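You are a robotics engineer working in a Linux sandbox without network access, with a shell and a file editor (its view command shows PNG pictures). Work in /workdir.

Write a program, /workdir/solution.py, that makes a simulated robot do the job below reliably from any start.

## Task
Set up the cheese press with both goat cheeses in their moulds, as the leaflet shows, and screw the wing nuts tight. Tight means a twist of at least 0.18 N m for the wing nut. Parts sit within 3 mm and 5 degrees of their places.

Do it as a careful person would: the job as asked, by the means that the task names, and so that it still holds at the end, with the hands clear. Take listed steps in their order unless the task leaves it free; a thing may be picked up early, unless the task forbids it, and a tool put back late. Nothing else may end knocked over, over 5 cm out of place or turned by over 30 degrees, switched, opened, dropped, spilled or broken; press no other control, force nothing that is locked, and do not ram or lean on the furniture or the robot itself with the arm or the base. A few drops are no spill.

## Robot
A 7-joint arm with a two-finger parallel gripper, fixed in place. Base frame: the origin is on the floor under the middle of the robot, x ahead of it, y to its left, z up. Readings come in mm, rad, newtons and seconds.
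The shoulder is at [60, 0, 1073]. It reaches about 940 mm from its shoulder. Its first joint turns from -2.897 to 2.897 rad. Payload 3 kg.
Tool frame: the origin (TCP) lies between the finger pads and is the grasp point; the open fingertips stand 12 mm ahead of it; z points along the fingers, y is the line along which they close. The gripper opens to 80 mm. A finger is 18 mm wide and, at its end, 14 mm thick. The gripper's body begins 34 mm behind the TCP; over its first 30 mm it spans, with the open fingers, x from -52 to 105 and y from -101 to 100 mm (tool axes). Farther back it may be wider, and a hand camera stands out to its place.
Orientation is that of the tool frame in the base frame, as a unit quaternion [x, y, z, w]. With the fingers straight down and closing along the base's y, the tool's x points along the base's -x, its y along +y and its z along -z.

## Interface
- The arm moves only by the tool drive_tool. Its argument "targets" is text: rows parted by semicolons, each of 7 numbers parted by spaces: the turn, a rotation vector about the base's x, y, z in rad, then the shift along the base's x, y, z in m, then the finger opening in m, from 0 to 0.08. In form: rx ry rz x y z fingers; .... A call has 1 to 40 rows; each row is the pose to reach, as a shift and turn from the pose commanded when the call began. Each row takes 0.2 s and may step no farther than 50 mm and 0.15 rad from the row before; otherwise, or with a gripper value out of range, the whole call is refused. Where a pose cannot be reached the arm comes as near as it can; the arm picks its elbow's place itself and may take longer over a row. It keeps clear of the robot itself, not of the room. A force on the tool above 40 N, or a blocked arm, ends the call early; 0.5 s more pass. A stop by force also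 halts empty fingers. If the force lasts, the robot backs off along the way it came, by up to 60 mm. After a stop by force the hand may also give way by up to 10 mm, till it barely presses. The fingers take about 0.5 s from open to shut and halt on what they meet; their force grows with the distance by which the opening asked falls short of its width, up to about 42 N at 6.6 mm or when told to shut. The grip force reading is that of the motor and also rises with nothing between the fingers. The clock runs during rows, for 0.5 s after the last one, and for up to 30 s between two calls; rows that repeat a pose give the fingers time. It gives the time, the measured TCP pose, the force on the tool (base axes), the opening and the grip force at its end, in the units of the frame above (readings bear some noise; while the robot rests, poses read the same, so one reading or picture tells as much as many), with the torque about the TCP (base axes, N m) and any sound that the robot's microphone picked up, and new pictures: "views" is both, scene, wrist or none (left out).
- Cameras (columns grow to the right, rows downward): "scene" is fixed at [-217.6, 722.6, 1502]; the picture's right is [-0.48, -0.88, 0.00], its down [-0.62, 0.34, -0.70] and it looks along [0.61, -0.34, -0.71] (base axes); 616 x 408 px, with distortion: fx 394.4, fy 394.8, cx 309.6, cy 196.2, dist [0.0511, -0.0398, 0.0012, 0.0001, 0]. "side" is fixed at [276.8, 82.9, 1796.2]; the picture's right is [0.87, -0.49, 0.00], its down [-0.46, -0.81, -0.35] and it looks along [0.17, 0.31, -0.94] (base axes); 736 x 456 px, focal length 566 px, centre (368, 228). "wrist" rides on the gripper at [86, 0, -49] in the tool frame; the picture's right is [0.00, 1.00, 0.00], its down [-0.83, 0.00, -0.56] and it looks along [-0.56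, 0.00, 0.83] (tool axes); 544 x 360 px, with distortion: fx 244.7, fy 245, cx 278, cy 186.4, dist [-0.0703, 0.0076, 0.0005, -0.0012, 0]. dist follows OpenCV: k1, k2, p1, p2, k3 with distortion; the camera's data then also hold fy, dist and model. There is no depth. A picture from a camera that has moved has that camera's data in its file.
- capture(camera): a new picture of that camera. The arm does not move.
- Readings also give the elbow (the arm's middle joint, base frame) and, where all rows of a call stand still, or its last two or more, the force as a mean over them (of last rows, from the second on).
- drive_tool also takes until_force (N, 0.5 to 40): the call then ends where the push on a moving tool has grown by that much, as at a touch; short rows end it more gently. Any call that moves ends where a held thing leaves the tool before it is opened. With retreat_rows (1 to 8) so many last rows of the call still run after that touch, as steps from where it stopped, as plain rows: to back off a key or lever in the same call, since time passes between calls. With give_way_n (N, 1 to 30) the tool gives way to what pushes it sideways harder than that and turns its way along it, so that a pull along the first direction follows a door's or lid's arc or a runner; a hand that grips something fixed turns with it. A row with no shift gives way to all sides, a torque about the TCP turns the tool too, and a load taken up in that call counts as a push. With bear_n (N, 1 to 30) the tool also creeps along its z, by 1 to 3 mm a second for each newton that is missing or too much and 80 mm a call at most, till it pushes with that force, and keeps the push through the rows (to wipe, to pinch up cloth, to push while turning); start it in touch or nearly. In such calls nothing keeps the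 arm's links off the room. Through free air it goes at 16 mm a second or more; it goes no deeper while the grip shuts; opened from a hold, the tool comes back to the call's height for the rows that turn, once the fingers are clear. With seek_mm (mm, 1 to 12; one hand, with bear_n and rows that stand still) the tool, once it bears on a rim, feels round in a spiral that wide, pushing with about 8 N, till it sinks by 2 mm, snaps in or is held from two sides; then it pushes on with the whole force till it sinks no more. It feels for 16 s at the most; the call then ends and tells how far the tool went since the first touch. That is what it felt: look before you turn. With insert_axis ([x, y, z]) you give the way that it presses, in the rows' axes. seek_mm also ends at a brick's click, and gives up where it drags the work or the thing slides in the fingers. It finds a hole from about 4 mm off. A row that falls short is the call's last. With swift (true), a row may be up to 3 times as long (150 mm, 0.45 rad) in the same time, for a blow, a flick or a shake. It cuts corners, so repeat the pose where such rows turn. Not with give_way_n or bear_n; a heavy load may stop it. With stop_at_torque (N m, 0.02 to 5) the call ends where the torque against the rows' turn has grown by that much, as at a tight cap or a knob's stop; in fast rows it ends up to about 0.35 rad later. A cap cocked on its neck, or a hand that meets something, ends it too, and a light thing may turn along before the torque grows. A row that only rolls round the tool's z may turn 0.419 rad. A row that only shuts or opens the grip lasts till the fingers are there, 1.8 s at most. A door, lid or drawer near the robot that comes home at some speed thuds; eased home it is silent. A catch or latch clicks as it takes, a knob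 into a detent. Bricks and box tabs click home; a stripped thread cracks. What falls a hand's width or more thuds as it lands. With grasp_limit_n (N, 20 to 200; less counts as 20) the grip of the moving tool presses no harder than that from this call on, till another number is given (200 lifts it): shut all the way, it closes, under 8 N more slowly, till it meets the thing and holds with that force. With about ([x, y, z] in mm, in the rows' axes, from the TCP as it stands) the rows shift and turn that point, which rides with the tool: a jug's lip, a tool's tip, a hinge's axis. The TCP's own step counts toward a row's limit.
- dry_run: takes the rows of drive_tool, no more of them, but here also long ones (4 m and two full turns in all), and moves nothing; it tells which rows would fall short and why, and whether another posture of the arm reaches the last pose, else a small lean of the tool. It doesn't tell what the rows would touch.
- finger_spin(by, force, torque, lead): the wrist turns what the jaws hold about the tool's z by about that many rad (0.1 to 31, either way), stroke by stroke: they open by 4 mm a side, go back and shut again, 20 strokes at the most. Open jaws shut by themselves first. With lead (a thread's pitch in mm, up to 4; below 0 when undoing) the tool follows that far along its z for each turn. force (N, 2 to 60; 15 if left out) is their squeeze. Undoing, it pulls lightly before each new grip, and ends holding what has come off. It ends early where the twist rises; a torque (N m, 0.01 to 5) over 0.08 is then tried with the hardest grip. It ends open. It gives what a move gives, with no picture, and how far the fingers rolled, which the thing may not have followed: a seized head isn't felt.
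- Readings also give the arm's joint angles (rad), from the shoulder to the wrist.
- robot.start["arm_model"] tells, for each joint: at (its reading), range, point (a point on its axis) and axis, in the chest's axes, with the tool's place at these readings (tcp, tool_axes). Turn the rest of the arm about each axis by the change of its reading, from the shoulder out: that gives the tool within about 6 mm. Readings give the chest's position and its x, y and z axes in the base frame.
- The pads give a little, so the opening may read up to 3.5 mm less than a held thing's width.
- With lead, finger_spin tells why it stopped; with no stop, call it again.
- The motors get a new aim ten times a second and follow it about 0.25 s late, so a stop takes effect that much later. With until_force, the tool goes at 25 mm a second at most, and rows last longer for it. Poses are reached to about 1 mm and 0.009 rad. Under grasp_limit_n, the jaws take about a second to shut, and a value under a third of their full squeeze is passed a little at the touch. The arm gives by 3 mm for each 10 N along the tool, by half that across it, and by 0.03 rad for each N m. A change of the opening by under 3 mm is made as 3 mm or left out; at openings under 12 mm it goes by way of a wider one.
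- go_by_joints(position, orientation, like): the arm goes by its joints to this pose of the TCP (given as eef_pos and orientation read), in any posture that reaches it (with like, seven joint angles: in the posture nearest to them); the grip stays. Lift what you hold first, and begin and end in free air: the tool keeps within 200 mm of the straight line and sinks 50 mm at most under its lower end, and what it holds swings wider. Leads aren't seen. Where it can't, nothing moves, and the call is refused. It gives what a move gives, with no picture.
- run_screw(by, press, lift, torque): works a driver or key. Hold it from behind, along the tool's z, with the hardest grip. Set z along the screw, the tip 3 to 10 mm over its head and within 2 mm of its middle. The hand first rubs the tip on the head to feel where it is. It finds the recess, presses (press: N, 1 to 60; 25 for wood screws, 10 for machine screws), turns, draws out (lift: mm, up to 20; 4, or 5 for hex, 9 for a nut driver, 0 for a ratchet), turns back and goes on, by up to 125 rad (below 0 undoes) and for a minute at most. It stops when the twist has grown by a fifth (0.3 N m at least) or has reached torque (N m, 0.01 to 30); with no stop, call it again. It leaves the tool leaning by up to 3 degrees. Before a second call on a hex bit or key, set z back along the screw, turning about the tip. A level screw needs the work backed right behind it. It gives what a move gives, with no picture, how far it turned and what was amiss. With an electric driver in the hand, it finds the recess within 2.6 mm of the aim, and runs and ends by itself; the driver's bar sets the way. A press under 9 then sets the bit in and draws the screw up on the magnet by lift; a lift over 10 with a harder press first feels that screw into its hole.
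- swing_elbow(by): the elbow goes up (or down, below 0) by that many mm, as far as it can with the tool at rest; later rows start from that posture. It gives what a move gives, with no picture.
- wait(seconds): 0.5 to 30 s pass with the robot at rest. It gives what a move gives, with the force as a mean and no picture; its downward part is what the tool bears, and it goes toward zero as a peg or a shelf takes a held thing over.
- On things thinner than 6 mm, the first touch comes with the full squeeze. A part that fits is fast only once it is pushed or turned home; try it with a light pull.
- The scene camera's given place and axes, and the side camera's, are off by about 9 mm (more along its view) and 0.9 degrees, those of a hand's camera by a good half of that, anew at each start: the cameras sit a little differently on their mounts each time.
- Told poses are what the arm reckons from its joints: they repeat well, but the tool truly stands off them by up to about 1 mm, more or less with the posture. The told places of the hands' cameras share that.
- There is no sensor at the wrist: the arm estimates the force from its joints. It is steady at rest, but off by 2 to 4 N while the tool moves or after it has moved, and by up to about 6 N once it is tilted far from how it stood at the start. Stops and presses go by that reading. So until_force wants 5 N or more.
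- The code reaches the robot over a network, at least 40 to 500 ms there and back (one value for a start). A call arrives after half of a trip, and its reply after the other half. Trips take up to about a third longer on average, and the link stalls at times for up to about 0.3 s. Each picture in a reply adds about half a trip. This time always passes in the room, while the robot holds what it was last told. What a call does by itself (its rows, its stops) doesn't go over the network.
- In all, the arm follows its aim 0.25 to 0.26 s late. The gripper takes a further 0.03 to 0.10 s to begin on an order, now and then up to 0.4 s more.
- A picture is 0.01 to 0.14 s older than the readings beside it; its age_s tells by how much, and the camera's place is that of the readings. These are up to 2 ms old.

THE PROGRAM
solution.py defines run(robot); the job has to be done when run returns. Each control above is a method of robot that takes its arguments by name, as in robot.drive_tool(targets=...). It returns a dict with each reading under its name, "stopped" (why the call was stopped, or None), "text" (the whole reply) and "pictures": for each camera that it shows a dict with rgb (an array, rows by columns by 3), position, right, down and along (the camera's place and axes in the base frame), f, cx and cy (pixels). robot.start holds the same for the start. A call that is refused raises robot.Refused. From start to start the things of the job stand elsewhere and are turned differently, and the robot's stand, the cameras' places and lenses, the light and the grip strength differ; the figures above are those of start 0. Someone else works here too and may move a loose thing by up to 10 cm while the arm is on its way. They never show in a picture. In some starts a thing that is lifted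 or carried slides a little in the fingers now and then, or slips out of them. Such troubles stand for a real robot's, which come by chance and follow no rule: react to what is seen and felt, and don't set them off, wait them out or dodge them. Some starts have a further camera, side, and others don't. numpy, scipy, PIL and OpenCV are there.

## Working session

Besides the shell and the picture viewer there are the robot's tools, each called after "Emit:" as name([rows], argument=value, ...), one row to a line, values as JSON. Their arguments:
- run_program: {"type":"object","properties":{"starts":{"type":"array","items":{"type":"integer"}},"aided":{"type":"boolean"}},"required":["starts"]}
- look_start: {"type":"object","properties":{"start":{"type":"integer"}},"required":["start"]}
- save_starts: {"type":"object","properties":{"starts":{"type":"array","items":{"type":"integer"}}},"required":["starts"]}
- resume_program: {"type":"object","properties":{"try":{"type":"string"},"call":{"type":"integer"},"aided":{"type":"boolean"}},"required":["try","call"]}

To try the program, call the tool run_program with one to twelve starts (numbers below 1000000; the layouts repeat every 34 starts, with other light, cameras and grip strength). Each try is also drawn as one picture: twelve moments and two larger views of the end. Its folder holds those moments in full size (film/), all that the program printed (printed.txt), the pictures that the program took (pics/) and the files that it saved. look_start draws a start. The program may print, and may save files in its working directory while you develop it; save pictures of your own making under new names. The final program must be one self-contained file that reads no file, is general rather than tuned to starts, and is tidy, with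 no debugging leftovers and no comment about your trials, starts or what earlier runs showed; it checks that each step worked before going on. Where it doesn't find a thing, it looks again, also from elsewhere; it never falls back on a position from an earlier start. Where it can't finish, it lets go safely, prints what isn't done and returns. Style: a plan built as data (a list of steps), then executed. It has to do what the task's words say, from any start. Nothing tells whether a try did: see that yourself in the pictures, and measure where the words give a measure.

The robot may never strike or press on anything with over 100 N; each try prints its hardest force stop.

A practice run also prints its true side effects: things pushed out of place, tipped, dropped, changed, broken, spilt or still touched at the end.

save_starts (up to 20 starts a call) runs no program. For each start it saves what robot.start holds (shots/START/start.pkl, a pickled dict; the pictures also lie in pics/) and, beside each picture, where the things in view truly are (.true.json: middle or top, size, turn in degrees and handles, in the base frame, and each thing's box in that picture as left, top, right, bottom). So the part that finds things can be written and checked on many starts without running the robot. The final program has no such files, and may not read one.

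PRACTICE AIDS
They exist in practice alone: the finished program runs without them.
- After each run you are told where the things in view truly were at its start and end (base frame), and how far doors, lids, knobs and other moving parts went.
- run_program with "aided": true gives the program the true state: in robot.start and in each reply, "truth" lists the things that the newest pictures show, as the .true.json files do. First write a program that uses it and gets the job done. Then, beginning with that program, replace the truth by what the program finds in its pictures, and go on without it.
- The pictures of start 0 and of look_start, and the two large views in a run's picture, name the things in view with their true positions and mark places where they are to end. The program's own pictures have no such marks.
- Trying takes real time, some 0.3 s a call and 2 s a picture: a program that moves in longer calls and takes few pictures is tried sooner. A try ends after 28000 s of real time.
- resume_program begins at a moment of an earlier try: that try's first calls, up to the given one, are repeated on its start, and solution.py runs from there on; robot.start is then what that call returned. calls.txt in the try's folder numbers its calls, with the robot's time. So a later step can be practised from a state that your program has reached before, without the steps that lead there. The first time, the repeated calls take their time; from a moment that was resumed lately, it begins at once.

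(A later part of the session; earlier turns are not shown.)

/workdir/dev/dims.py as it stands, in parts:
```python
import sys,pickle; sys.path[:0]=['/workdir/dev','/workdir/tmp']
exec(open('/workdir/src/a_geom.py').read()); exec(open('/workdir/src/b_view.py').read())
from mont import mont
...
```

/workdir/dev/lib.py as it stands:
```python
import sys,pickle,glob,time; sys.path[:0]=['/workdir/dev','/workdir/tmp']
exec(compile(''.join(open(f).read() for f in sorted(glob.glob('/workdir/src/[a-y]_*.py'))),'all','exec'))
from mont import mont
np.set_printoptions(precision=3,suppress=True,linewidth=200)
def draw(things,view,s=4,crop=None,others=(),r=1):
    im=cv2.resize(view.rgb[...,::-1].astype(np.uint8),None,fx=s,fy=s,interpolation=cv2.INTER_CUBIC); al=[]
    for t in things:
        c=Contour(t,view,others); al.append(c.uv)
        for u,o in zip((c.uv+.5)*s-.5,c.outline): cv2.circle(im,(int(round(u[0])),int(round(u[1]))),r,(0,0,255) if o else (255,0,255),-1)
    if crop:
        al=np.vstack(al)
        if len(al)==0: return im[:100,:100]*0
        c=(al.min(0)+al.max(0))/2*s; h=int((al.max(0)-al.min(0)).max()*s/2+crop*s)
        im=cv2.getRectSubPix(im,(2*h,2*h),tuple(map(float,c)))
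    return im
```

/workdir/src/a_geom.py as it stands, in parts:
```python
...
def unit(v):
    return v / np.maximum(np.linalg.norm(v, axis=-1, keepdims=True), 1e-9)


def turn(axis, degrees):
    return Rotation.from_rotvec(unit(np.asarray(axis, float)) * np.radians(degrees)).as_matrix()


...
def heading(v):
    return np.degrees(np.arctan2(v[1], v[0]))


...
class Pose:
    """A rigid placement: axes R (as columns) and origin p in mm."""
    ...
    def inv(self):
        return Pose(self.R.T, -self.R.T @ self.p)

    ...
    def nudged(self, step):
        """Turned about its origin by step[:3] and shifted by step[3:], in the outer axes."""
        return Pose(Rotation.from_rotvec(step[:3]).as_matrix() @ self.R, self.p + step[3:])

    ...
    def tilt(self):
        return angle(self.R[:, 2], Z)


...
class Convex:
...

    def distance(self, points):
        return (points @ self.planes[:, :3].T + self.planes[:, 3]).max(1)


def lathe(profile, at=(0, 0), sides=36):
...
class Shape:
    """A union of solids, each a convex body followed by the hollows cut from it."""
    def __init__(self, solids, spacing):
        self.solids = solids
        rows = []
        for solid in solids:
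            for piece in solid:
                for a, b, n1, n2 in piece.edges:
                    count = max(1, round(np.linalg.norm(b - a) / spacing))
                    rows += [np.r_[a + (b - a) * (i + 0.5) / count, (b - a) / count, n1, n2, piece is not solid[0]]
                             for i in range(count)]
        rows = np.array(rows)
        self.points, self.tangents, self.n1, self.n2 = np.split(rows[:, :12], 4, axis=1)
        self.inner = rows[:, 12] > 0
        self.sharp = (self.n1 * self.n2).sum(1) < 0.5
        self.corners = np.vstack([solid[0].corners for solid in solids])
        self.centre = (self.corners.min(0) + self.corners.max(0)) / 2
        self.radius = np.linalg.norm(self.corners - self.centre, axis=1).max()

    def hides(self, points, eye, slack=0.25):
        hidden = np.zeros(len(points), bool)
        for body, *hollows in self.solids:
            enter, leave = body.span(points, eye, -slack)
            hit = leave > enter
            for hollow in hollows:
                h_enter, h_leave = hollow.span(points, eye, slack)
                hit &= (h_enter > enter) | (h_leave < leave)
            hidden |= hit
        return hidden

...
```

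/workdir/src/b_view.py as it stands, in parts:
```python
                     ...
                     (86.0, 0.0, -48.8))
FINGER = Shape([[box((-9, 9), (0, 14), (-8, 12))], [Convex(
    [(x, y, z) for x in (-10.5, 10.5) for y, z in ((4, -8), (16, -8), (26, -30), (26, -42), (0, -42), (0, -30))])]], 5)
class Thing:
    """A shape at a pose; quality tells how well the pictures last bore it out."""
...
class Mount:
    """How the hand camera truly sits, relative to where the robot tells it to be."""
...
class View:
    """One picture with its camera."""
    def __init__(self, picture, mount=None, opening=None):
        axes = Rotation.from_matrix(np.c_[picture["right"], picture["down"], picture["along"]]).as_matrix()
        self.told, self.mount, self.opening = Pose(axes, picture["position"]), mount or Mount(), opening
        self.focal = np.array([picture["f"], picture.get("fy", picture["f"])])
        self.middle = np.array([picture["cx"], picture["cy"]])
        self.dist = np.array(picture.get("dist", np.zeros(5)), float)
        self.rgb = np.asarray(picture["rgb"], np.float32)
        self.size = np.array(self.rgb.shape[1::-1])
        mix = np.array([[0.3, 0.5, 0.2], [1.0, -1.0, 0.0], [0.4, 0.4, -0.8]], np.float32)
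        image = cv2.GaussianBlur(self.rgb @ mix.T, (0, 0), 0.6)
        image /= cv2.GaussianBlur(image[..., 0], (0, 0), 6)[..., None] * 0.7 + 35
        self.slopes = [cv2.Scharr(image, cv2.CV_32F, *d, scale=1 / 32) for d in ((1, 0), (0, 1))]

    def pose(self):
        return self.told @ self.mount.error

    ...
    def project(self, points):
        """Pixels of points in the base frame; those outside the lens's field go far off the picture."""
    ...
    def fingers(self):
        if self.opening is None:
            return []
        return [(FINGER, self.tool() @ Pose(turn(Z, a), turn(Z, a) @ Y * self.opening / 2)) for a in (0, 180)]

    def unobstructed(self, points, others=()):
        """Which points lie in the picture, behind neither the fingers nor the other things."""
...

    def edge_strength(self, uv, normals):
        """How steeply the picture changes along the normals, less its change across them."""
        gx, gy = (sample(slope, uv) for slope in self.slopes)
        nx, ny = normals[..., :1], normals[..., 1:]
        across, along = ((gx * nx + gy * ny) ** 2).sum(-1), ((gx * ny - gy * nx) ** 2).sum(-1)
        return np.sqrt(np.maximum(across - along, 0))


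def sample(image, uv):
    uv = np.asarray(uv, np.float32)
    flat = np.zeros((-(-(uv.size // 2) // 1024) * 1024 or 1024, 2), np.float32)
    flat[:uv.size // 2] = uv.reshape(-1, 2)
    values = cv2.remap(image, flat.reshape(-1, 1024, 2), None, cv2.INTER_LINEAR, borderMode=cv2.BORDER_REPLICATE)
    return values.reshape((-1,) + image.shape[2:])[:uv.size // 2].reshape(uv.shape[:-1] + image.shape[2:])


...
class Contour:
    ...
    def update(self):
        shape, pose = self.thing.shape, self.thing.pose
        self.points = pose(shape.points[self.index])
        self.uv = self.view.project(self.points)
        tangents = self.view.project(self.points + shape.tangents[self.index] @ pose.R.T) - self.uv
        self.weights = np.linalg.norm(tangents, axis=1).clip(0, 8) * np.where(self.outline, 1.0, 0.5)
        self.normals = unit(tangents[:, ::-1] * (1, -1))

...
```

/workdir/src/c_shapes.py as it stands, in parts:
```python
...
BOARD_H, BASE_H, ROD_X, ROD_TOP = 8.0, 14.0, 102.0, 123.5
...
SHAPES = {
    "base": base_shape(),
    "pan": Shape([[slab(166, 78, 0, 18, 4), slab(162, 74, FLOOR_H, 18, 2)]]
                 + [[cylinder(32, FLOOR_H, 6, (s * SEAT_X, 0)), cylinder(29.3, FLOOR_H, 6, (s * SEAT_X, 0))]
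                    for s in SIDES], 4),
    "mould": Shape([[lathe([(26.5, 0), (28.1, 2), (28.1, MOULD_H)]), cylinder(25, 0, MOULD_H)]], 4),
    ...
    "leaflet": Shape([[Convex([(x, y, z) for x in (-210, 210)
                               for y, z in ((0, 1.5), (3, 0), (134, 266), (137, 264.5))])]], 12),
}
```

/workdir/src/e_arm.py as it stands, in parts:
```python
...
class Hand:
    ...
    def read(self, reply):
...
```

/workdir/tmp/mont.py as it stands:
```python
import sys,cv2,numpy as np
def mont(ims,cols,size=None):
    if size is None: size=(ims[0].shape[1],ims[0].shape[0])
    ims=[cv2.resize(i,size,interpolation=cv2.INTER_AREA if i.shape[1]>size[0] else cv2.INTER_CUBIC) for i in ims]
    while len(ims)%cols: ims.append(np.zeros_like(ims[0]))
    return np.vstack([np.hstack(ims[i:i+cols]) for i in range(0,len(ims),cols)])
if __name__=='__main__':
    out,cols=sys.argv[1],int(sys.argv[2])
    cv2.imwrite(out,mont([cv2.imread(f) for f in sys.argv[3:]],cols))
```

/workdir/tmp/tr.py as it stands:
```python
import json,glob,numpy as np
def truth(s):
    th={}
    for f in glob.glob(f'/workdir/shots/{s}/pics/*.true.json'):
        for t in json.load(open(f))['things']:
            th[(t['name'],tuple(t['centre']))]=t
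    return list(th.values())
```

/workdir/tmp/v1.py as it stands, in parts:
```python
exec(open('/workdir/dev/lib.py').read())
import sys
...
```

View /workdir/tmp/m1.png

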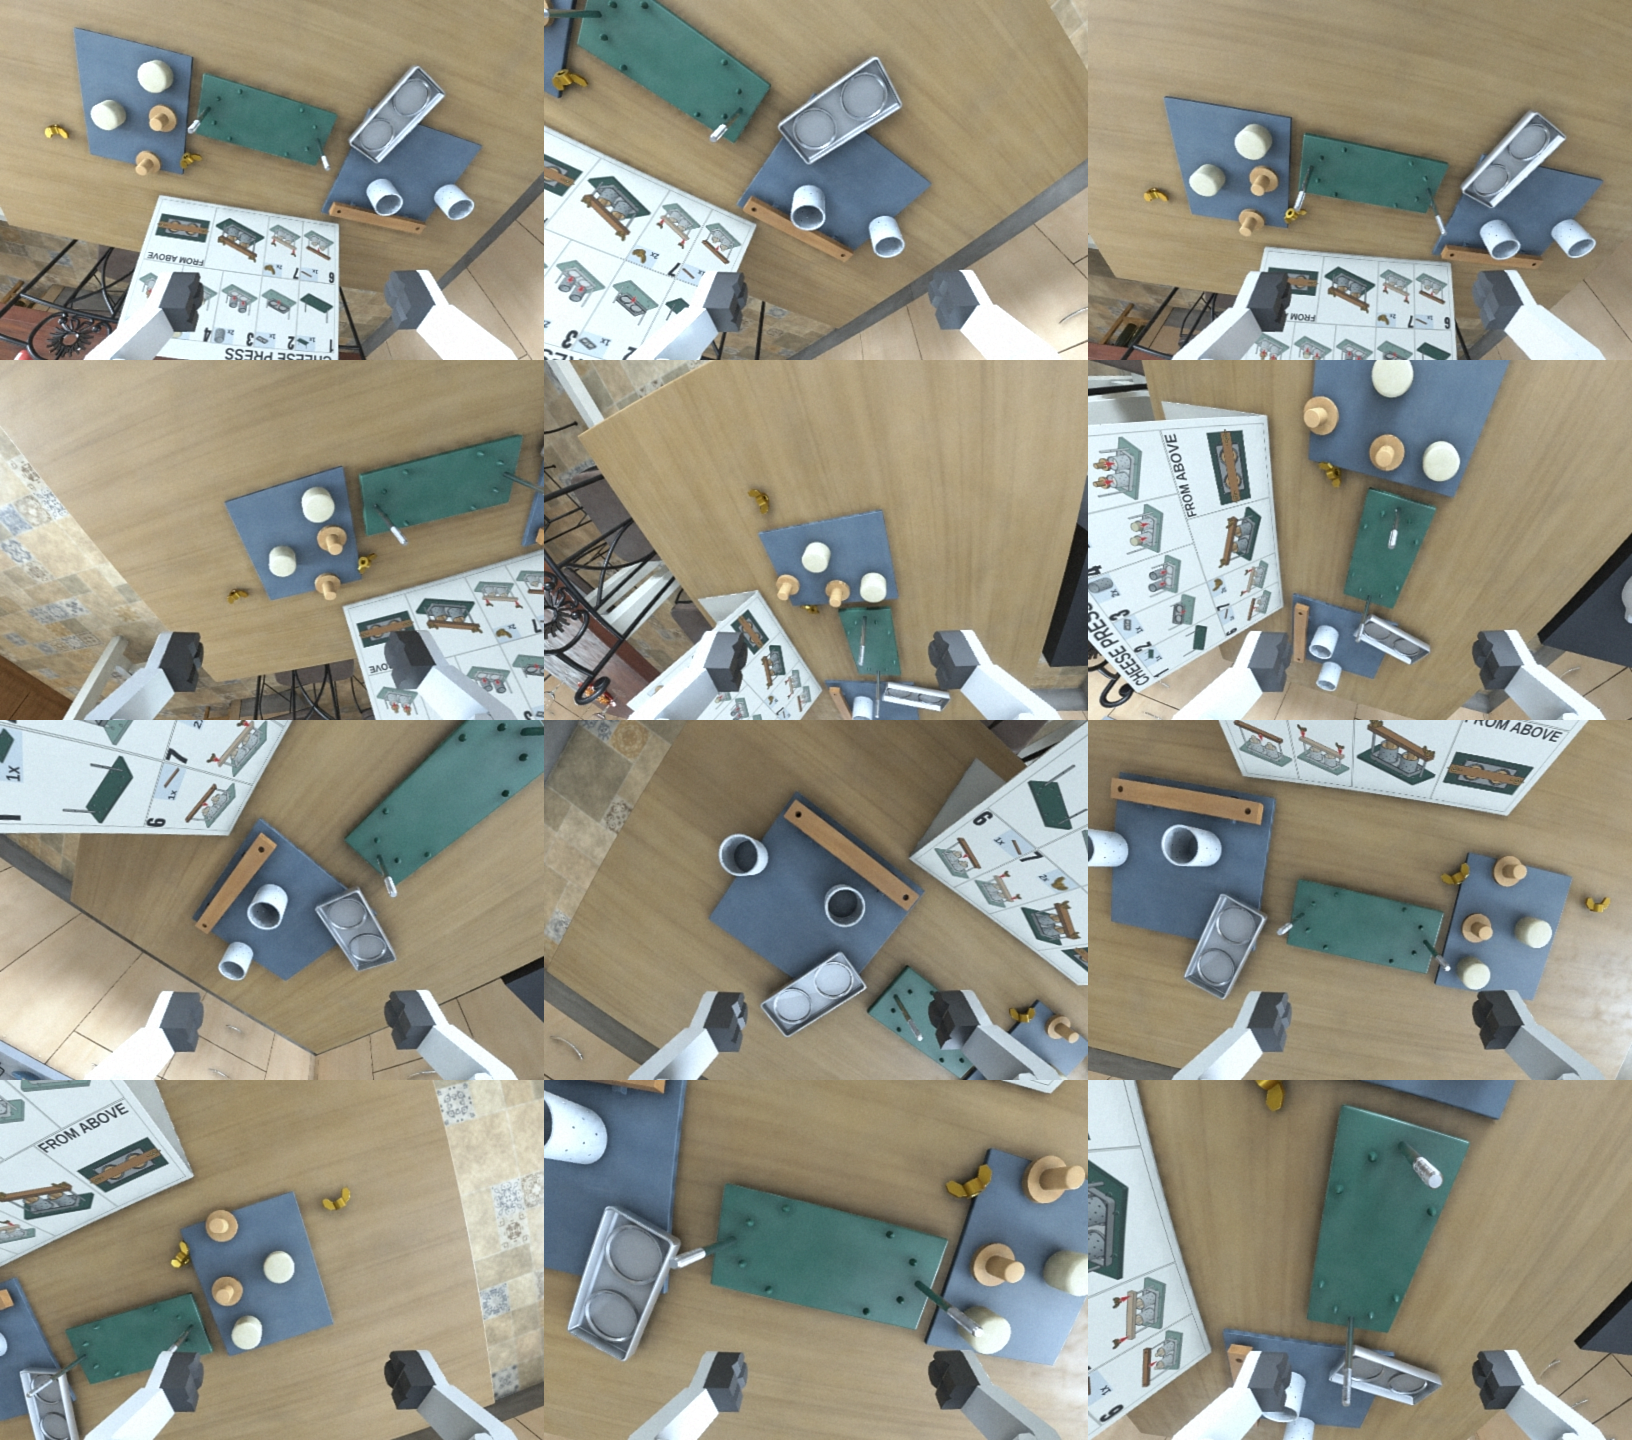

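```bash
cd /workdir && python3 - <<'E'
import sys; sys.path.insert(0,'tmp')
from tr import truth
import collections
c=collections.Counter(t['name'] for s in range(40) for t in truth(s)); print(c)
for t in truth(0): print({k:v for k,v in t.items() if k!='box'})
E
head -c 1500 runs/006_start7/calls.txt; ls runs/006_start7 runs/006_start7/pics | head -30
```

```text
Counter({'cheese mould': 80, 'fresh goat cheese': 80, 'wooden follower': 80, 'wing nut': 80, 'cheese press base': 40, 'whey pan': 40, 'pressure bar': 40, 'mould board': 28, 'curd board': 15, 'cheese press leaflet': 8})
{'name': 'cheese press base', 'centre': [511.0, 395.0, 802.0], 'size': [240.0, 110.0, 124.0], 'yaw': -42.0, 'tilt': 0, 'foot_top_z': [740.0, 863.0]}
{'name': 'whey pan', 'centre': [197.0, 634.0, 757.0], 'size': [166.0, 78.0, 18.0], 'yaw': -74.0, 'tilt': 0, 'foot_top_z': [748.0, 766.0]}
{'name': 'cheese mould', 'centre': [337.0, 665.0, 775.0], 'size': [56.0, 56.0, 55.0], 'yaw': -127.0, 'tilt': 0, 'foot_top_z': [748.0, 803.0]}
{'name': 'fresh goat cheese', 'centre': [634.0, 223.0, 765.0], 'size': [46.0, 46.0, 34.0], 'yaw': -45.0, 'tilt': 0, 'foot_top_z': [748.0, 782.0]}
{'name': 'wooden follower', 'centre': [827.0, 294.0, 768.0], 'size': [48.0, 48.0, 40.0], 'yaw': 76.0, 'tilt': 0, 'foot_top_z': [748.0, 788.0]}
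{'name': 'cheese mould', 'centre': [412.0, 576.0, 775.0], 'size': [56.0, 56.0, 55.0], 'yaw': -87.0, 'tilt': 0, 'foot_top_z': [748.0, 803.0]}
{'name': 'fresh goat cheese', 'centre': [697.0, 160.0, 765.0], 'size': [46.0, 46.0, 34.0], 'yaw': -45.0, 'tilt': 0, 'foot_top_z': [748.0, 782.0]}
{'name': 'wooden follower', 'centre': [745.0, 351.0, 768.0], 'size': [48.0, 48.0, 40.0], 'yaw': 27.0, 'tilt': 0, 'foot_top_z': [748.0, 788.0]}
{'name': 'pressure bar', 'centre': [411.0, 701.0, 763.0], 'size': [236.0, 30.0, 14.0], 'yaw': -45.0, 'tilt': 0, 'foot_top_z': [756.0, 770.0]}
{'name': 'wing nut', 'centre': [692.0, 285.0, 757.0], 'size': [46.0, 19.0, 24.0], 'yaw': 172.0, 'tilt': 90, 'foot_top_z': [748.0, 767.0]}
{'name': 'wing nut', 'centre': [742.0, 114.0, 749.0], 'size': [46.0, 19.0, 24.0], 'yaw': 64.0, 'tilt': 126, 'foot_top_z': [734.0, 764.0]}
1 1.2 s drive_tool
2 3.8 s drive_tool
3 5.5 s drive_tool
4 8.0 s drive_tool
5 10.5 s drive_tool
6 14.4 s drive_tool
7 16.9 s drive_tool
8 19.7 s drive_tool
9 23.8 s drive_tool
10 26.5 s drive_tool
11 29.2 s drive_tool
12 32.9 s drive_tool
13 37.0 s drive_tool
14 41.1 s drive_tool
15 45.2 s drive_tool
runs/006_start7:
calls.txt
data.pkl
film
film.png
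pics
printed.txt
solution.py

runs/006_start7/pics:
000_scene.json
000_scene.png
000_side.json
000_side.png
000_wrist.json
000_wrist.png
002_wrist.json
002_wrist.png
003_wrist.json
003_wrist.png
005_wrist.json
005_wrist.png
006_wrist.json
006_wrist.png
008_wrist.json
008_wrist.png
009_wrist.json
009_wrist.png
011_wrist.json
011_wrist.png
```

```bash
cd /workdir && cat >> dev/lib.py <<'E'
def dataset(f,GT={}):
    if not GT: GT.update(pickle.load(open('/workdir/tmp/gt.pkl','rb')))
    D=pickle.load(open(f,'rb')); M=Mount(); M.error=Pose().nudged(GT[f][0])
    return [View(p,M,80) for n,p,t in D],[Thing(k,Pose(R,p)) for k,R,p,q,t in GT[f][1]],M
FILES=sorted(glob.glob('/workdir/runs/00[56]_start*/data.pkl'))
E
cat > tmp/col.py <<'E'
exec(open('/workdir/dev/lib.py').read())
rng=np.random.default_rng(0)
def surf(sh,n=300):
    T=np.vstack([s[0].triangles for s in sh.solids]); N=np.vstack([s[0].normals for s in sh.solids])
    A=np.linalg.norm(np.cross(T[:,1]-T[:,0],T[:,2]-T[:,0]),axis=1); i=rng.choice(len(T),n,p=A/A.sum()); w=rng.dirichlet([1,1,1],n)
    return (T[i]*w[...,None]).sum(1),N[i]
ALL={}
for f in FILES:
    V,T,M=dataset(f); C={}
    B=[t for t in T if t.kind=='base'][0]
    for v in V[:10]:
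        for t in T:
            p,n=surf(t.shape); P=t.pose(p); ok=((n@t.pose.R.T)*unit(v.pose().p-P)).sum(1)>0.45
            ok&=v.unobstructed(P,[o for o in T if o is not t])
            C.setdefault(t.kind,[]).append(sample(v.rgb,v.project(P[ok])))
        P=B.pose(np.c_[rng.uniform(-400,400,300),rng.uniform(-150,200,300),np.zeros(300)]); ok=v.unobstructed(P,T)
        C.setdefault('table',[]).append(sample(v.rgb,v.project(P[ok])))
    ALL[f]={k:np.vstack(c) for k,c in C.items()}
pickle.dump(ALL,open('tmp/cols.pkl','wb'))
ks=['table','base','curd board','pan','mould','cheese','follower','bar','nut','leaflet']
print(' '*4,' | '.join(f'{k:11s}' for k in ks))
for f in FILES: print(f[23:-9].ljust(4),' | '.join('%3d %3d %3d'%tuple(np.median(ALL[f][k],0)) if k in ALL[f] else ' '*11 for k in ks))
# scatter relative to base colour
im=np.full((900,1500,3),255,np.uint8); cols=[(128,128,128),(0,160,0),(200,80,0),(0,0,0),(255,0,255),(0,200,200),(0,128,255),(0,0,200),(255,200,0)]
for f in FILES:
    ref=np.log(np.median(ALL[f]['table'],0)+10)
    for k,c in zip(ks,cols):
        if k not in ALL[f]: continue
        L=np.log(ALL[f][k][rng.choice(len(ALL[f][k]),250)]+10)-ref
        a,b,l=L[:,0]-L[:,1],L[:,2]-L[:,1],L[:,1]
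        for x,y,z in zip(a,b,l):
            cv2.circle(im,(int(450+x*600),int(400-y*400)),1,c,-1)
            cv2.circle(im,(int(1200+z*250),int(400-y*400)),1,c,-1)
for g in np.arange(-1,1.01,.2):
    cv2.putText(im,'%.1f'%g,(0,int(400-g*400)),0,.5,0); cv2.putText(im,'%.1f'%g,(int(440+g*600),890),0,.5,0) if abs(g)<.7 else 0; cv2.putText(im,'%.1f'%g,(int(1190+g*250),890),0,.4,0)
for i,(k,c) in enumerate(zip(ks,cols)): cv2.putText(im,k,(60,600+20*i),0,.6,c,2)
cv2.imwrite('tmp/m1.png',im)
E
python3 tmp/col.py
```

```text
     table       | base        | curd board  | pan         | mould       | cheese      | follower    | bar         | nut         | leaflet    
4    125 105  81 |  55  82  77 |  78  89 106 |  95  96 101 | 125 132 143 | 181 177 163 | 147 121  92 | 127  94  67 | 108  85  44 | 162 164 165
6    162 135  92 |  76 109  90 | 103 115 119 | 144 140 128 | 183 187 183 | 237 230 191 | 193 156 104 | 169 128  82 | 128  99  39 | 204 201 180
11   119  98  73 |  49  77  71 |  76  86 100 |  94  96 102 | 103 110 119 | 179 173 157 | 137 109  79 |  97  70  48 | 100  76  33 | 151 151 151
13   144 125  95 |  65 101  94 |  91 107 123 | 127 134 140 | 141 157 169 | 209 213 197 | 165 140 105 | 150 117  84 | 109  88  39 | 176 183 184
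18   152 137 108 |  68 108 104 | 100 125 148 | 139 151 163 | 182 202 221 | 225 235 223 | 188 165 126 | 157 129  96 | 137 115  52 | 206 222 227
19   149 130  94 |  64 102  90 |  97 115 129 | 119 126 125 | 141 157 165 | 228 231 204 | 178 151 108 | 147 115  78 | 138 111  48 | 182 191 183
20   140 118  84 |  58  92  81 |  90 104 116 | 116 121 125 | 120 130 138 | 207 206 182 | 159 130  90 | 118  87  58 | 101  79  33 | 171 175 170
26   128 103  75 |  58  83  74 |  84  92 102 | 102 100 103 | 139 142 147 | 192 182 160 | 152 117  83 | 131  94  65 | 118  88  39 | 160 156 151
29   125 108  78 |  55  85  76 |  83  99 111 | 103 109 111 | 113 123 129 | 194 195 172 | 145 121  85 | 118  89  60 |  94  72  31 | 157 162 156
31   186 147 105 |  87 118 103 | 117 122 133 | 159 147 141 | 192 189 189 | 254 250 224 | 221 173 123 | 193 138  92 | 178 131  55 | 237 224 210
33   153 128  94 |  66 101  90 |  98 112 127 | 125 126 129 | 141 147 154 | 226 221 196 | 180 145 103 | 124  90  59 | 125  97  46 | 193 193 188
7    143 124  96 |  61  98  94 |  93 112 136 | 115 122 134 | 126 139 153 | 193 193 179 | 165 138 103 | 134 103  74 |  90  72  34 | 178 187 192
8    166 138  98 |  70 103  91 | 106 118 130 | 122 121 120 | 179 185 191 | 237 234 208 | 191 155 110 | 155 114  78 | 149 119  57 | 208 205 195
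9    155 131  96 |  67 101  91 | 102 116 131 | 115 117 122 | 132 139 146 | 221 217 197 | 183 151 111 | 133  97  66 | 160 126  61 | 185 185 182
```

View /workdir/tmp/m1.png

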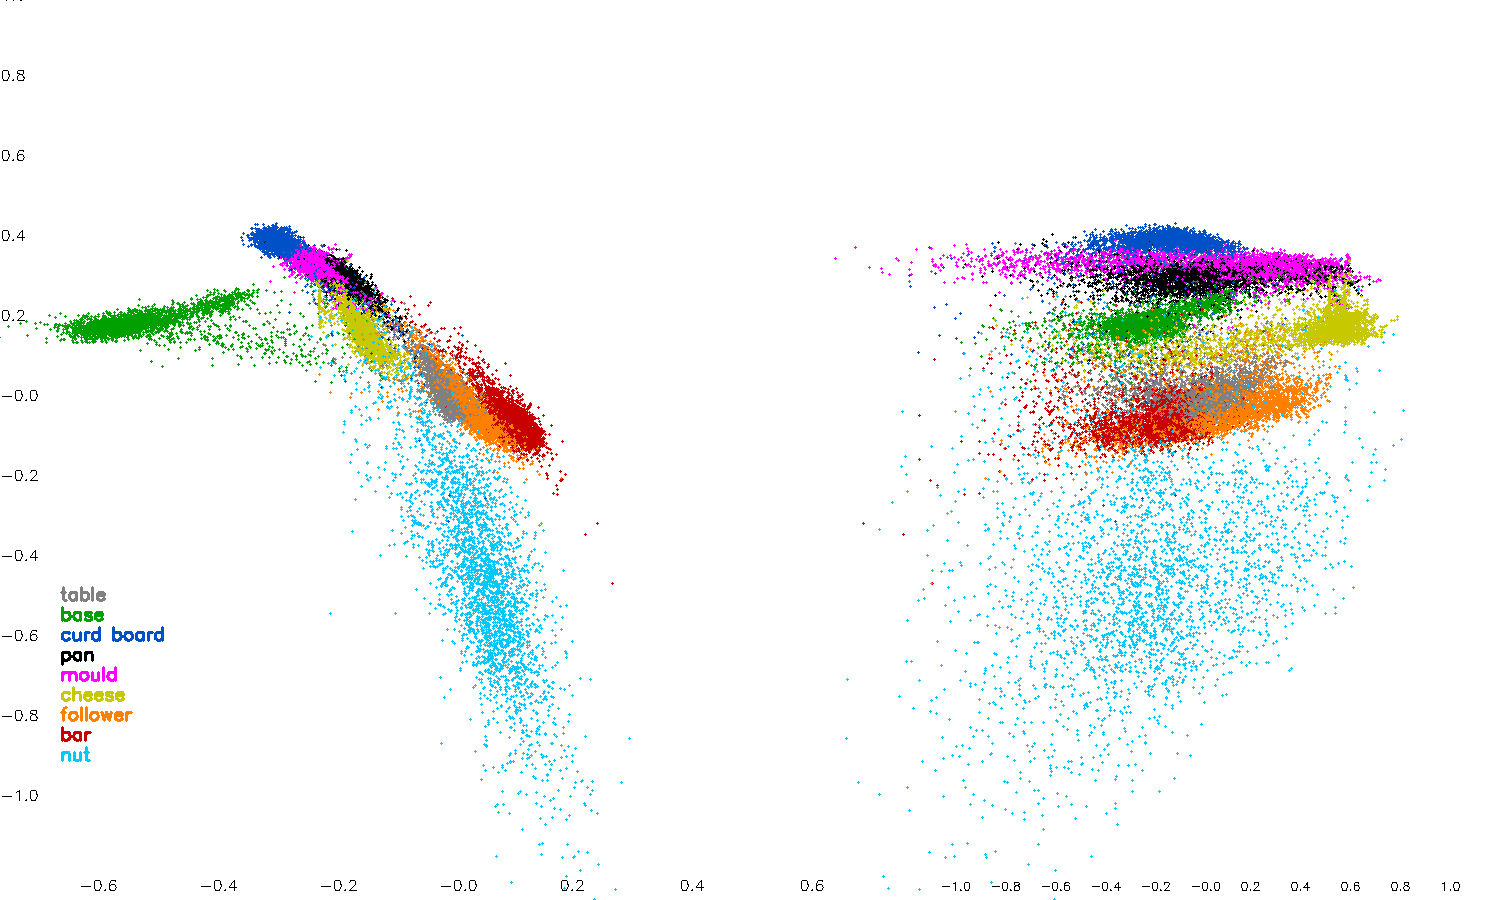

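```bash
cd /workdir && cat > tmp/col2.py <<'E'
exec(open('/workdir/dev/lib.py').read())
ALL=pickle.load(open('tmp/cols.pkl','rb'))
A=np.array([[1,0,-1],[.56,-1,.44],[0,1,0]])
F=lambda c:np.log(c+10)@A.T
print('base abs',np.array([np.median(F(ALL[f]['base']),0) for f in FILES]).T)
for k in ['table','base','curd board','mould board','pan','mould','cheese','follower','bar','nut','leaflet']:
    x=np.vstack([F(ALL[f][k])-np.median(F(ALL[f]['base']),0) for f in FILES if k in ALL[f]])
    q=np.percentile(x,[5,16,50,84,95],axis=0); print(k.ljust(12),q[:,0].round(2),q[:,1].round(3),q[:,2].round(2))
for f in FILES:
    V,T,M=dataset(f); B=[t for t in T if t.kind=='base'][0]
    print(f[23:-9],end=' ')
    for k in('leaflet','mould board','curd board'):
        for t in T:
            if t.kind==k: r=B.pose.inv()@t.pose; print(k,r.p.round(0),round(heading(r.R[:,0])),'%.1f'%r.tilt(),end=' | ')
    print()
E
python3 tmp/col2.py
```

```text
base abs [[-0.311 -0.162 -0.303 -0.323 -0.383 -0.298 -0.289 -0.222 -0.292 -0.162 -0.266 -0.376 -0.239 -0.285]
 [-0.221 -0.262 -0.24  -0.246 -0.248 -0.269 -0.267 -0.22  -0.267 -0.205 -0.244 -0.25  -0.244 -0.245]
 [ 4.532  4.781  4.466  4.712  4.775  4.722  4.63   4.54   4.563  4.855  4.71   4.688  4.73   4.718]]
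table        [0.54 0.63 0.71 0.75 0.78] [0.189 0.199 0.213 0.228 0.238] [-0.11  0.05  0.22  0.35  0.43]
base         [-0.07 -0.04  0.    0.1   0.25] [-0.054 -0.035  0.     0.089  0.14 ] [-0.26 -0.11  0.    0.14  0.3 ]
curd board   [-0.01  0.01  0.04  0.1   0.26] [0.204 0.212 0.224 0.237 0.245] [-0.22 -0.06  0.1   0.23  0.32]
mould board  [-0.02 -0.01  0.02  0.06  0.2 ] [0.204 0.21  0.223 0.237 0.248] [-0.42 -0.23 -0.05  0.05  0.12]
pan          [0.17 0.2  0.23 0.27 0.32] [0.226 0.232 0.243 0.256 0.263] [-0.18 -0.01  0.21  0.44  0.66]
mould        [0.11 0.13 0.16 0.2  0.24] [0.21  0.221 0.235 0.247 0.254] [-0.49 -0.15  0.39  0.65  0.76]
cheese       [0.26 0.34 0.4  0.45 0.5 ] [0.181 0.193 0.206 0.22  0.228] [-0.09  0.22  0.72  0.82  0.86]
follower     [0.56 0.68 0.77 0.85 0.91] [0.197 0.207 0.221 0.235 0.245] [-0.17  0.05  0.34  0.53  0.62]
bar          [0.68 0.79 0.87 0.93 0.97] [0.22  0.23  0.246 0.261 0.271] [-0.36 -0.15  0.07  0.18  0.23]
nut          [0.59 0.88 1.2  1.47 1.67] [-0.083 -0.029  0.047  0.137  0.188] [-0.62 -0.38 -0.02  0.36  0.63]
leaflet      [0.19 0.26 0.29 0.31 0.48] [0.164 0.212 0.227 0.239 0.247] [-0.19  0.18  0.6   0.7   0.75]
4 leaflet [-13. 205.   2.] 4 1.1 | mould board [-297.   42.   -1.] 1 0.5 | curd board [253.  44.  -1.] -1 0.5 | 
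6 leaflet [-61. 197.   2.] -3 2.8 | mould board [-289.   50.   -1.] -1 0.1 | curd board [252.  35.  -2.] -1 0.6 | 
11 leaflet [ 39. 216.   3.] -6 2.7 | mould board [-280.   82.   -1.] -4 0.3 | curd board [259.  31.  -1.] -4 0.3 | 
13 leaflet [ -5. 202.   2.] 6 2.6 | mould board [-296.   33.   -1.] 3 0.3 | curd board [245.  47.  -1.] 3 0.4 | 
18 leaflet [-27. 210.   1.] 5 2.5 | mould board [-307.   39.   -1.] 2 0.5 | curd board [234.  45.  -1.] 2 0.4 | 
19 leaflet [ 18. 208.   2.] -4 2.3 | mould board [-296.   58.   -1.] -6 0.3 | curd board [247.   8.  -2.] -4 0.5 | 
20 leaflet [  2. 198.   2.] 0 2.4 | mould board [-281.   42.   -1.] 0 0.2 | curd board [261.  30.  -2.] 0 0.3 | 
26 leaflet [ 22. 197.   2.] -4 2.1 | mould board [-276.   69.   -1.] -7 0.1 | curd board [261.  -4.  -2.] -7 0.6 | 
29 leaflet [ 18. 228.   2.] 0 1.8 | mould board [-287.   66.   -1.] -2 0.1 | curd board [254.  42.  -1.] -2 0.1 | 
31 leaflet [-38. 207.   2.] -6 2.7 | mould board [-281.   48.   -1.] -2 0.3 | curd board [259.  19.  -1.] -2 0.4 | 
33 leaflet [-21. 184.   2.] 8 2.6 | mould board [-301.    2.   -1.] 7 0.3 | curd board [253.  61.  -1.] 8 0.4 | 
7 leaflet [-33. 195.   3.] 6 2.6 | mould board [-293.   23.   -1.] 4 0.4 | curd board [247.  51.  -1.] 4 0.3 | 
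8 leaflet [ 12. 204.   2.] -1 1.9 | mould board [-277.   60.   -1.] -1 0.4 | curd board [263.  41.  -1.] -1 0.5 | 
9 leaflet [ -6. 218.   3.] -3 2.8 | mould board [-299.   50.   -1.] -1 0.2 | curd board [242.  34.  -1.] -1 0.3 | 
```

```bash
cd /workdir && python3 - <<'E'
import re
s=open('src/c_shapes.py').read()
s=s.replace("(134, 266), (137, 264.5)","(146, 266), (149, 264.5)")
open('src/c_shapes.py','w').write(s)
s=open('src/b_view.py').read()
s=s.replace('''        self.slopes = [''','''        self.tint = np.log(cv2.GaussianBlur(self.rgb, (0, 0), 0.6) + 10) @ TINT_AXES.T
        self.slopes = [''')
s=s.replace('''FINGER = Shape(''','''TINT_AXES = np.array([[1, 0, -1], [0.56, -1, 0.44], [0, 1, 0]], np.float32)   # warmth, lack of green, lightness
FINGER = Shape(''',1)
s=s.replace('''    def edge_strength(''','''    def cover(self, things):
        """A picture that is 1 where the fingers or the things are."""
        mask = np.zeros(self.rgb.shape[:2], np.uint8)
        for shape, pose in self.fingers() + [(t.shape, t.pose) for t in things]:
            uv = self.project(pose(shape.points))
            for solid in range(len(shape.solids)):
                spots = uv[(shape.owner == solid) & (uv[:, 0] > -1e3)]
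                if len(spots):
                    cv2.fillConvexPoly(mask, cv2.convexHull(spots.round().astype(np.int32)), 1)
        return cv2.dilate(mask, np.ones((3, 3), np.uint8))

    def edge_strength(''')
open('src/b_view.py','w').write(s)
s=open('src/a_geom.py').read()
s=s.replace('''        for solid in solids:
            for piece in solid:''','''        for owner, solid in enumerate(solids):
            for piece in solid:''')
s=s.replace('''(b - a) / count, n1, n2, piece is not solid[0]]
''','''(b - a) / count, n1, n2, piece is not solid[0], owner]
''')
s=s.replace("self.inner = rows[:, 12] > 0","self.inner, self.owner = rows[:, 12] > 0, rows[:, 13]")
s=s.replace('''    def hides(self''','''    def distance(self, points):
        return np.min([body.distance(points) for body, *_ in self.solids], axis=0)

    def hides(self''')
open('src/a_geom.py','w').write(s)
E
cat > src/d_find.py <<'E'


# ---------------------------------------------------------------- finding things

class Palette:
    """The colours of the materials, as mean and spread of the tint, taken relative to the green of the base."""
    TINTS = {
        "table": ((0.71, 0.213, 0.22), (0.07, 0.02, 0.2)),
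        "base": ((0.02, 0.0, 0.0), (0.16, 0.07, 0.4)),
        "board": ((0.03, 0.223, 0.0), (0.06, 0.02, 0.25)),
        "leaflet": ((0.29, 0.227, 0.6), (0.06, 0.025, 0.22)),
        "pan": ((0.235, 0.243, 0.2), (0.055, 0.02, 0.35)),
        "mould": ((0.165, 0.235, 0.4), (0.055, 0.02, 0.4)),
        "cheese": ((0.39, 0.206, 0.68), (0.085, 0.022, 0.27)),
        "follower": ((0.78, 0.221, 0.4), (0.1, 0.02, 0.24)),
        "bar": ((0.87, 0.246, 0.05), (0.09, 0.022, 0.24)),
        "nut": ((1.25, 0.04, 0.0), (0.3, 0.09, 0.5)),
    }

    def __init__(self):
        self.green, self.tints = np.array([-0.28, -0.245, 4.67]), dict(self.TINTS)

    def adapt(self, base, views):
        """Take the light's colour from the base, and the table's colour from the strip before it."""
        def tint(xs, ys, z):
            points = base.pose([(x, y, z) for x in np.linspace(*xs, 15) for y in np.linspace(*ys, 6)])
            return np.median(np.vstack([sample(v.tint, v.project(points[v.unobstructed(points)])) for v in views]), 0)
        self.green = tint((-80, 80), (-40, 40), BASE_H)
        self.tints["table"] = (tint((-250, 250), (-170, -100), 0) - self.green, self.TINTS["table"][1])

    def share(self, kind, tint):
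        """How likely the tints are those of that kind of thing rather than of what it lies on."""
        def closeness(name):
            mean, spread = self.tints[name]
            return np.exp(-0.5 * np.square((tint - np.float32(self.green + mean)) / np.float32(spread)).sum(-1))
        material = kind.split()[-1]
        return closeness(material) / (sum(closeness(name) for name in {material, "table", "board"}) + 0.04)

    def match(self, thing, views, others):
        """The mean share of the thing's own colour over what the views show of it."""
        points = thing.pose(thing.shape.core)
        others = [o for o in others if o is not thing]
        tints = [sample(v.tint, v.project(points[v.unobstructed(points, others)])) for v in views]
        shares = self.share(thing.kind, np.vstack(tints + [np.zeros((0, 3))]))
        return shares.mean() if len(shares) else 0.0


def hints(kind, views, others, palette, middle, reach, yaws):
    """Upright poses around the middle at which a shape's cross-sections best agree with its colour, best first."""
    shape = SHAPES[kind]
    cell = np.clip(shape.radius / 15, 3, 7)
    grid = np.moveaxis(np.mgrid[-reach[0]:reach[0]:cell, -reach[1]:reach[1]:cell, :1], 0, -1)[:, :, 0]
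    half = int(min(shape.radius * 1.3 + 10, 260) / cell)
    patch = np.moveaxis(np.mgrid[-half:half + 1, -half:half + 1, :1], 0, -1).reshape(-1, 3) * cell
    tall = [o for o in others if "board" not in o.kind or "board" in kind]
    votes = []
    for view in views:
        free = 1.0 - view.cover(tall)
        votes.append(np.float32(np.dstack([(2 * palette.share(kind, view.tint) - 1) * free, free])))
    scores = np.zeros((len(yaws),) + grid.shape[:2])
    for z in SECTIONS[kind]:
        pixels = [view.project(middle(grid + Z * (z + BOARD_H / 2))) for view in views]
        total = sum(sample(vote, uv) * view.inside(uv)[..., None] for view, vote, uv in zip(views, votes, pixels))
        layer = np.float32(total[..., 0] / (total[..., 1] + 0.5))
        for score, yaw in zip(scores, yaws):
            distance = shape.distance(patch @ turn(Z, yaw) + Z * z).reshape(2 * half + 1, -1)
            inside, ring = distance < cell / 2, (distance > 3) & (distance < 3 + 2.5 * cell)
            score += cv2.filter2D(layer, -1, inside / inside.sum() - ring / ring.sum(), borderType=cv2.BORDER_CONSTANT)
    best = scores.max(0) / len(SECTIONS[kind])
    peaks = np.argwhere((best == cv2.dilate(best, np.ones((7, 7)))) & (best > max(0.12, 0.3 * best.max())))
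    return [middle @ Pose(turn(Z, yaws[scores[:, i, j].argmax()]), grid[i, j] + Z * BOARD_H / 2)
            for i, j in sorted(peaks, key=lambda peak: -best[tuple(peak)])]
E
python3 - <<'E'
s=open('/workdir/src/c_shapes.py').read()
s+='''SECTIONS = {"base": (10,), "pan": (10,), "mould": (15, 45), "cheese": (10, 28), "follower": (6, 32), "bar": (10,),
            "nut": (7,), "mould board": (4,), "curd board": (4,), "leaflet": (5, 25, 60)}
'''
open('/workdir/src/c_shapes.py','w').write(s)
E
cat > tmp/h1.py <<'E'
exec(open('/workdir/dev/lib.py').read())
for f in FILES:
    V,T,M=dataset(f); V=V[:10]; B=[t for t in T if t.kind=='base'][0]; P=Palette()
    h=hints('base',V[:1],[],P,Pose(p=(520,150,740)),(500,600),np.arange(0,180,6))
    print(f[23:-9].ljust(3),'base',len(h),(h[0].p-B.pose.p)[:2].round(0),end=' ')
    P.adapt(B,V); known=[B]; t0=time.time()
    for k in['leaflet','mould board','curd board','mould','cheese','pan','bar','follower','nut']:
        yaws={'leaflet':np.arange(-30,31,3),'mould board':np.arange(-30,31,5),'curd board':np.arange(-30,31,5),'pan':np.arange(0,180,8),'bar':np.arange(0,180,5)}.get(k,[0])
        h=hints(k,V,known,P,B.pose@Pose(p=(0,50,0)),(560,320),yaws); r=[]
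        for t in T:
            if t.kind==k:
                c=t.pose(t.shape.centre) if k!='leaflet' else t.pose.p
                d=[np.linalg.norm((x.p-c)[:2]) for x in h]; i=[i for i,x in enumerate(d) if x<max(25,min(d))+.01][0]; r.append('%d:%.0f'%(i,d[i])); known.append(t)
        print('|',k[:3],len(h),' '.join(r),end=' ')
    print('%.1fs'%(time.time()-t0))
E
python3 tmp/h1.py
```

```text
4   base 1 [0. 4.] | lea 14 0:1 | mou 10 0:5 | cur 9 0:1 | mou 15 0:7 1:4 | che 9 0:2 1:2 | pan 9 0:6 | bar 7 0:2 | fol 18 0:1 1:3 | nut 24 1:19 0:4 5.0s
6   base 3 [ 1. -6.] | lea 17 0:3 | mou 7 0:10 | cur 8 0:4 | mou 19 0:7 1:5 | che 10 0:2 1:1 | pan 9 0:6 | bar 7 0:7 | fol 25 4:8 2:2 | nut 24 0:0 1:10 4.0s
11  base 1 [-1. -2.] | lea 12 0:6 | mou 10 0:7 | cur 7 0:0 | mou 33 0:8 1:14 | che 7 0:1 1:3 | pan 12 0:6 | bar 29 0:2 | fol 17 0:2 3:2 | nut 26 0:3 1:17 5.2s
13  base 1 [-2.  2.] | lea 17 0:30 | mou 7 0:9 | cur 10 0:2 | mou 15 1:5 0:5 | che 8 0:2 1:2 | pan 10 0:4 | bar 8 0:4 | fol 19 0:3 1:2 | nut 25 1:6 0:1 5.1s
18  base 1 [2. 3.] | lea 13 0:29 | mou 8 0:6 | cur 10 0:4 | mou 34 0:17 7:13 | che 9 1:1 0:1 | pan 7 0:2 | bar 12 0:6 | fol 20 1:3 0:4 | nut 27 0:10 1:8 5.2s
19  base 3 [-2. -0.] | lea 10 0:10 | mou 9 0:20 | cur 6 0:3 | mou 25 1:5 0:5 | che 8 0:0 1:1 | pan 7 0:3 | bar 3 0:9 | fol 12 0:2 1:2 | nut 27 1:4 0:4 4.7s
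20  base 1 [ 1. -5.] | lea 9 0:2 | mou 9 0:4 | cur 8 0:2 | mou 33 1:3 0:2 | che 8 0:2 1:4 | pan 9 0:4 | bar 45 0:76 | fol 18 3:3 0:4 | nut 25 0:6 1:15 5.2s
26  base 2 [-1. -5.] | lea 10 0:6 | mou 7 0:4 | cur 7 0:2 | mou 15 0:4 1:4 | che 9 0:1 1:2 | pan 8 0:4 | bar 10 0:12 | fol 16 1:2 0:1 | nut 28 0:11 1:4 4.9s
29  base 2 [-3.  4.] | lea 6 0:6 | mou 7 0:0 | cur 6 0:4 | mou 15 1:4 0:2 | che 7 0:1 1:1 | pan 9 0:4 | bar 9 0:4 | fol 12 1:2 0:3 | nut 26 0:3 1:4 3.9s
31  base 3 [-2. -0.] | lea 14 0:4 | mou 7 0:3 | cur 13 0:2 | mou 34 0:13 1:2 | che 12 0:1 1:1 | pan 9 0:6 | bar 12 0:13 | fol 28 1:6 0:6 | nut 26 1:9 0:6 4.6s
33  base 2 [-1. -4.] | lea 16 0:1 | mou 8 0:7 | cur 5 0:2 | mou 29 0:3 1:6 | che 8 0:2 1:3 | pan 9 0:3 | bar 26 0:25 | fol 18 0:3 3:0 | nut 24 1:10 0:3 4.5s
7   base 1 [-3. -1.] | lea 18 0:30 | mou 9 2:8 | cur 6 0:3 | mou 14 0:5 1:3 | che 8 1:2 0:1 | pan 9 0:4 | bar 28 0:9 | fol 46 4:1 1:2 | nut 22 0:5 1:6 4.7s
8   base 3 [-5. -1.] | lea 12 0:2 | mou 8 0:4 | cur 8 0:4 | mou 11 0:12 2:4 | che 9 0:0 1:1 | pan 9 0:3 | bar 24 0:6 | fol 24 1:4 0:2 | nut 28 0:7 1:9 4.8s
9   base 2 [-0.  0.] | lea 12 0:6 | mou 4 0:5 | cur 12 0:4 | mou 11 1:4 0:9 | che 9 1:1 0:3 | pan 9 0:6 | bar 31 1:5 | fol 11 0:3 1:2 | nut 25 1:12 0:10 4.3s
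```

```bash
cd /workdir && cat > tmp/h2.py <<'E'
exec(open('/workdir/dev/lib.py').read())
ims=[]
for n,k in(('20','bar'),('18','mould'),('33','bar')):
    f=[f for f in FILES if f[23:-9]==n][0]
    V,T,M=dataset(f); B=[t for t in T if t.kind=='base'][0]; P=Palette(); P.adapt(B,V[:10])
    for v in (V[1],V[7]):
        ims+=[v.rgb[...,::-1].astype(np.uint8),cv2.cvtColor((P.share(k,v.tint)*255).astype(np.uint8),8)]
cv2.imwrite('tmp/m1.png',mont(ims,4,(450,298)))
E
python3 tmp/h2.py
```

```text
(no output)
```

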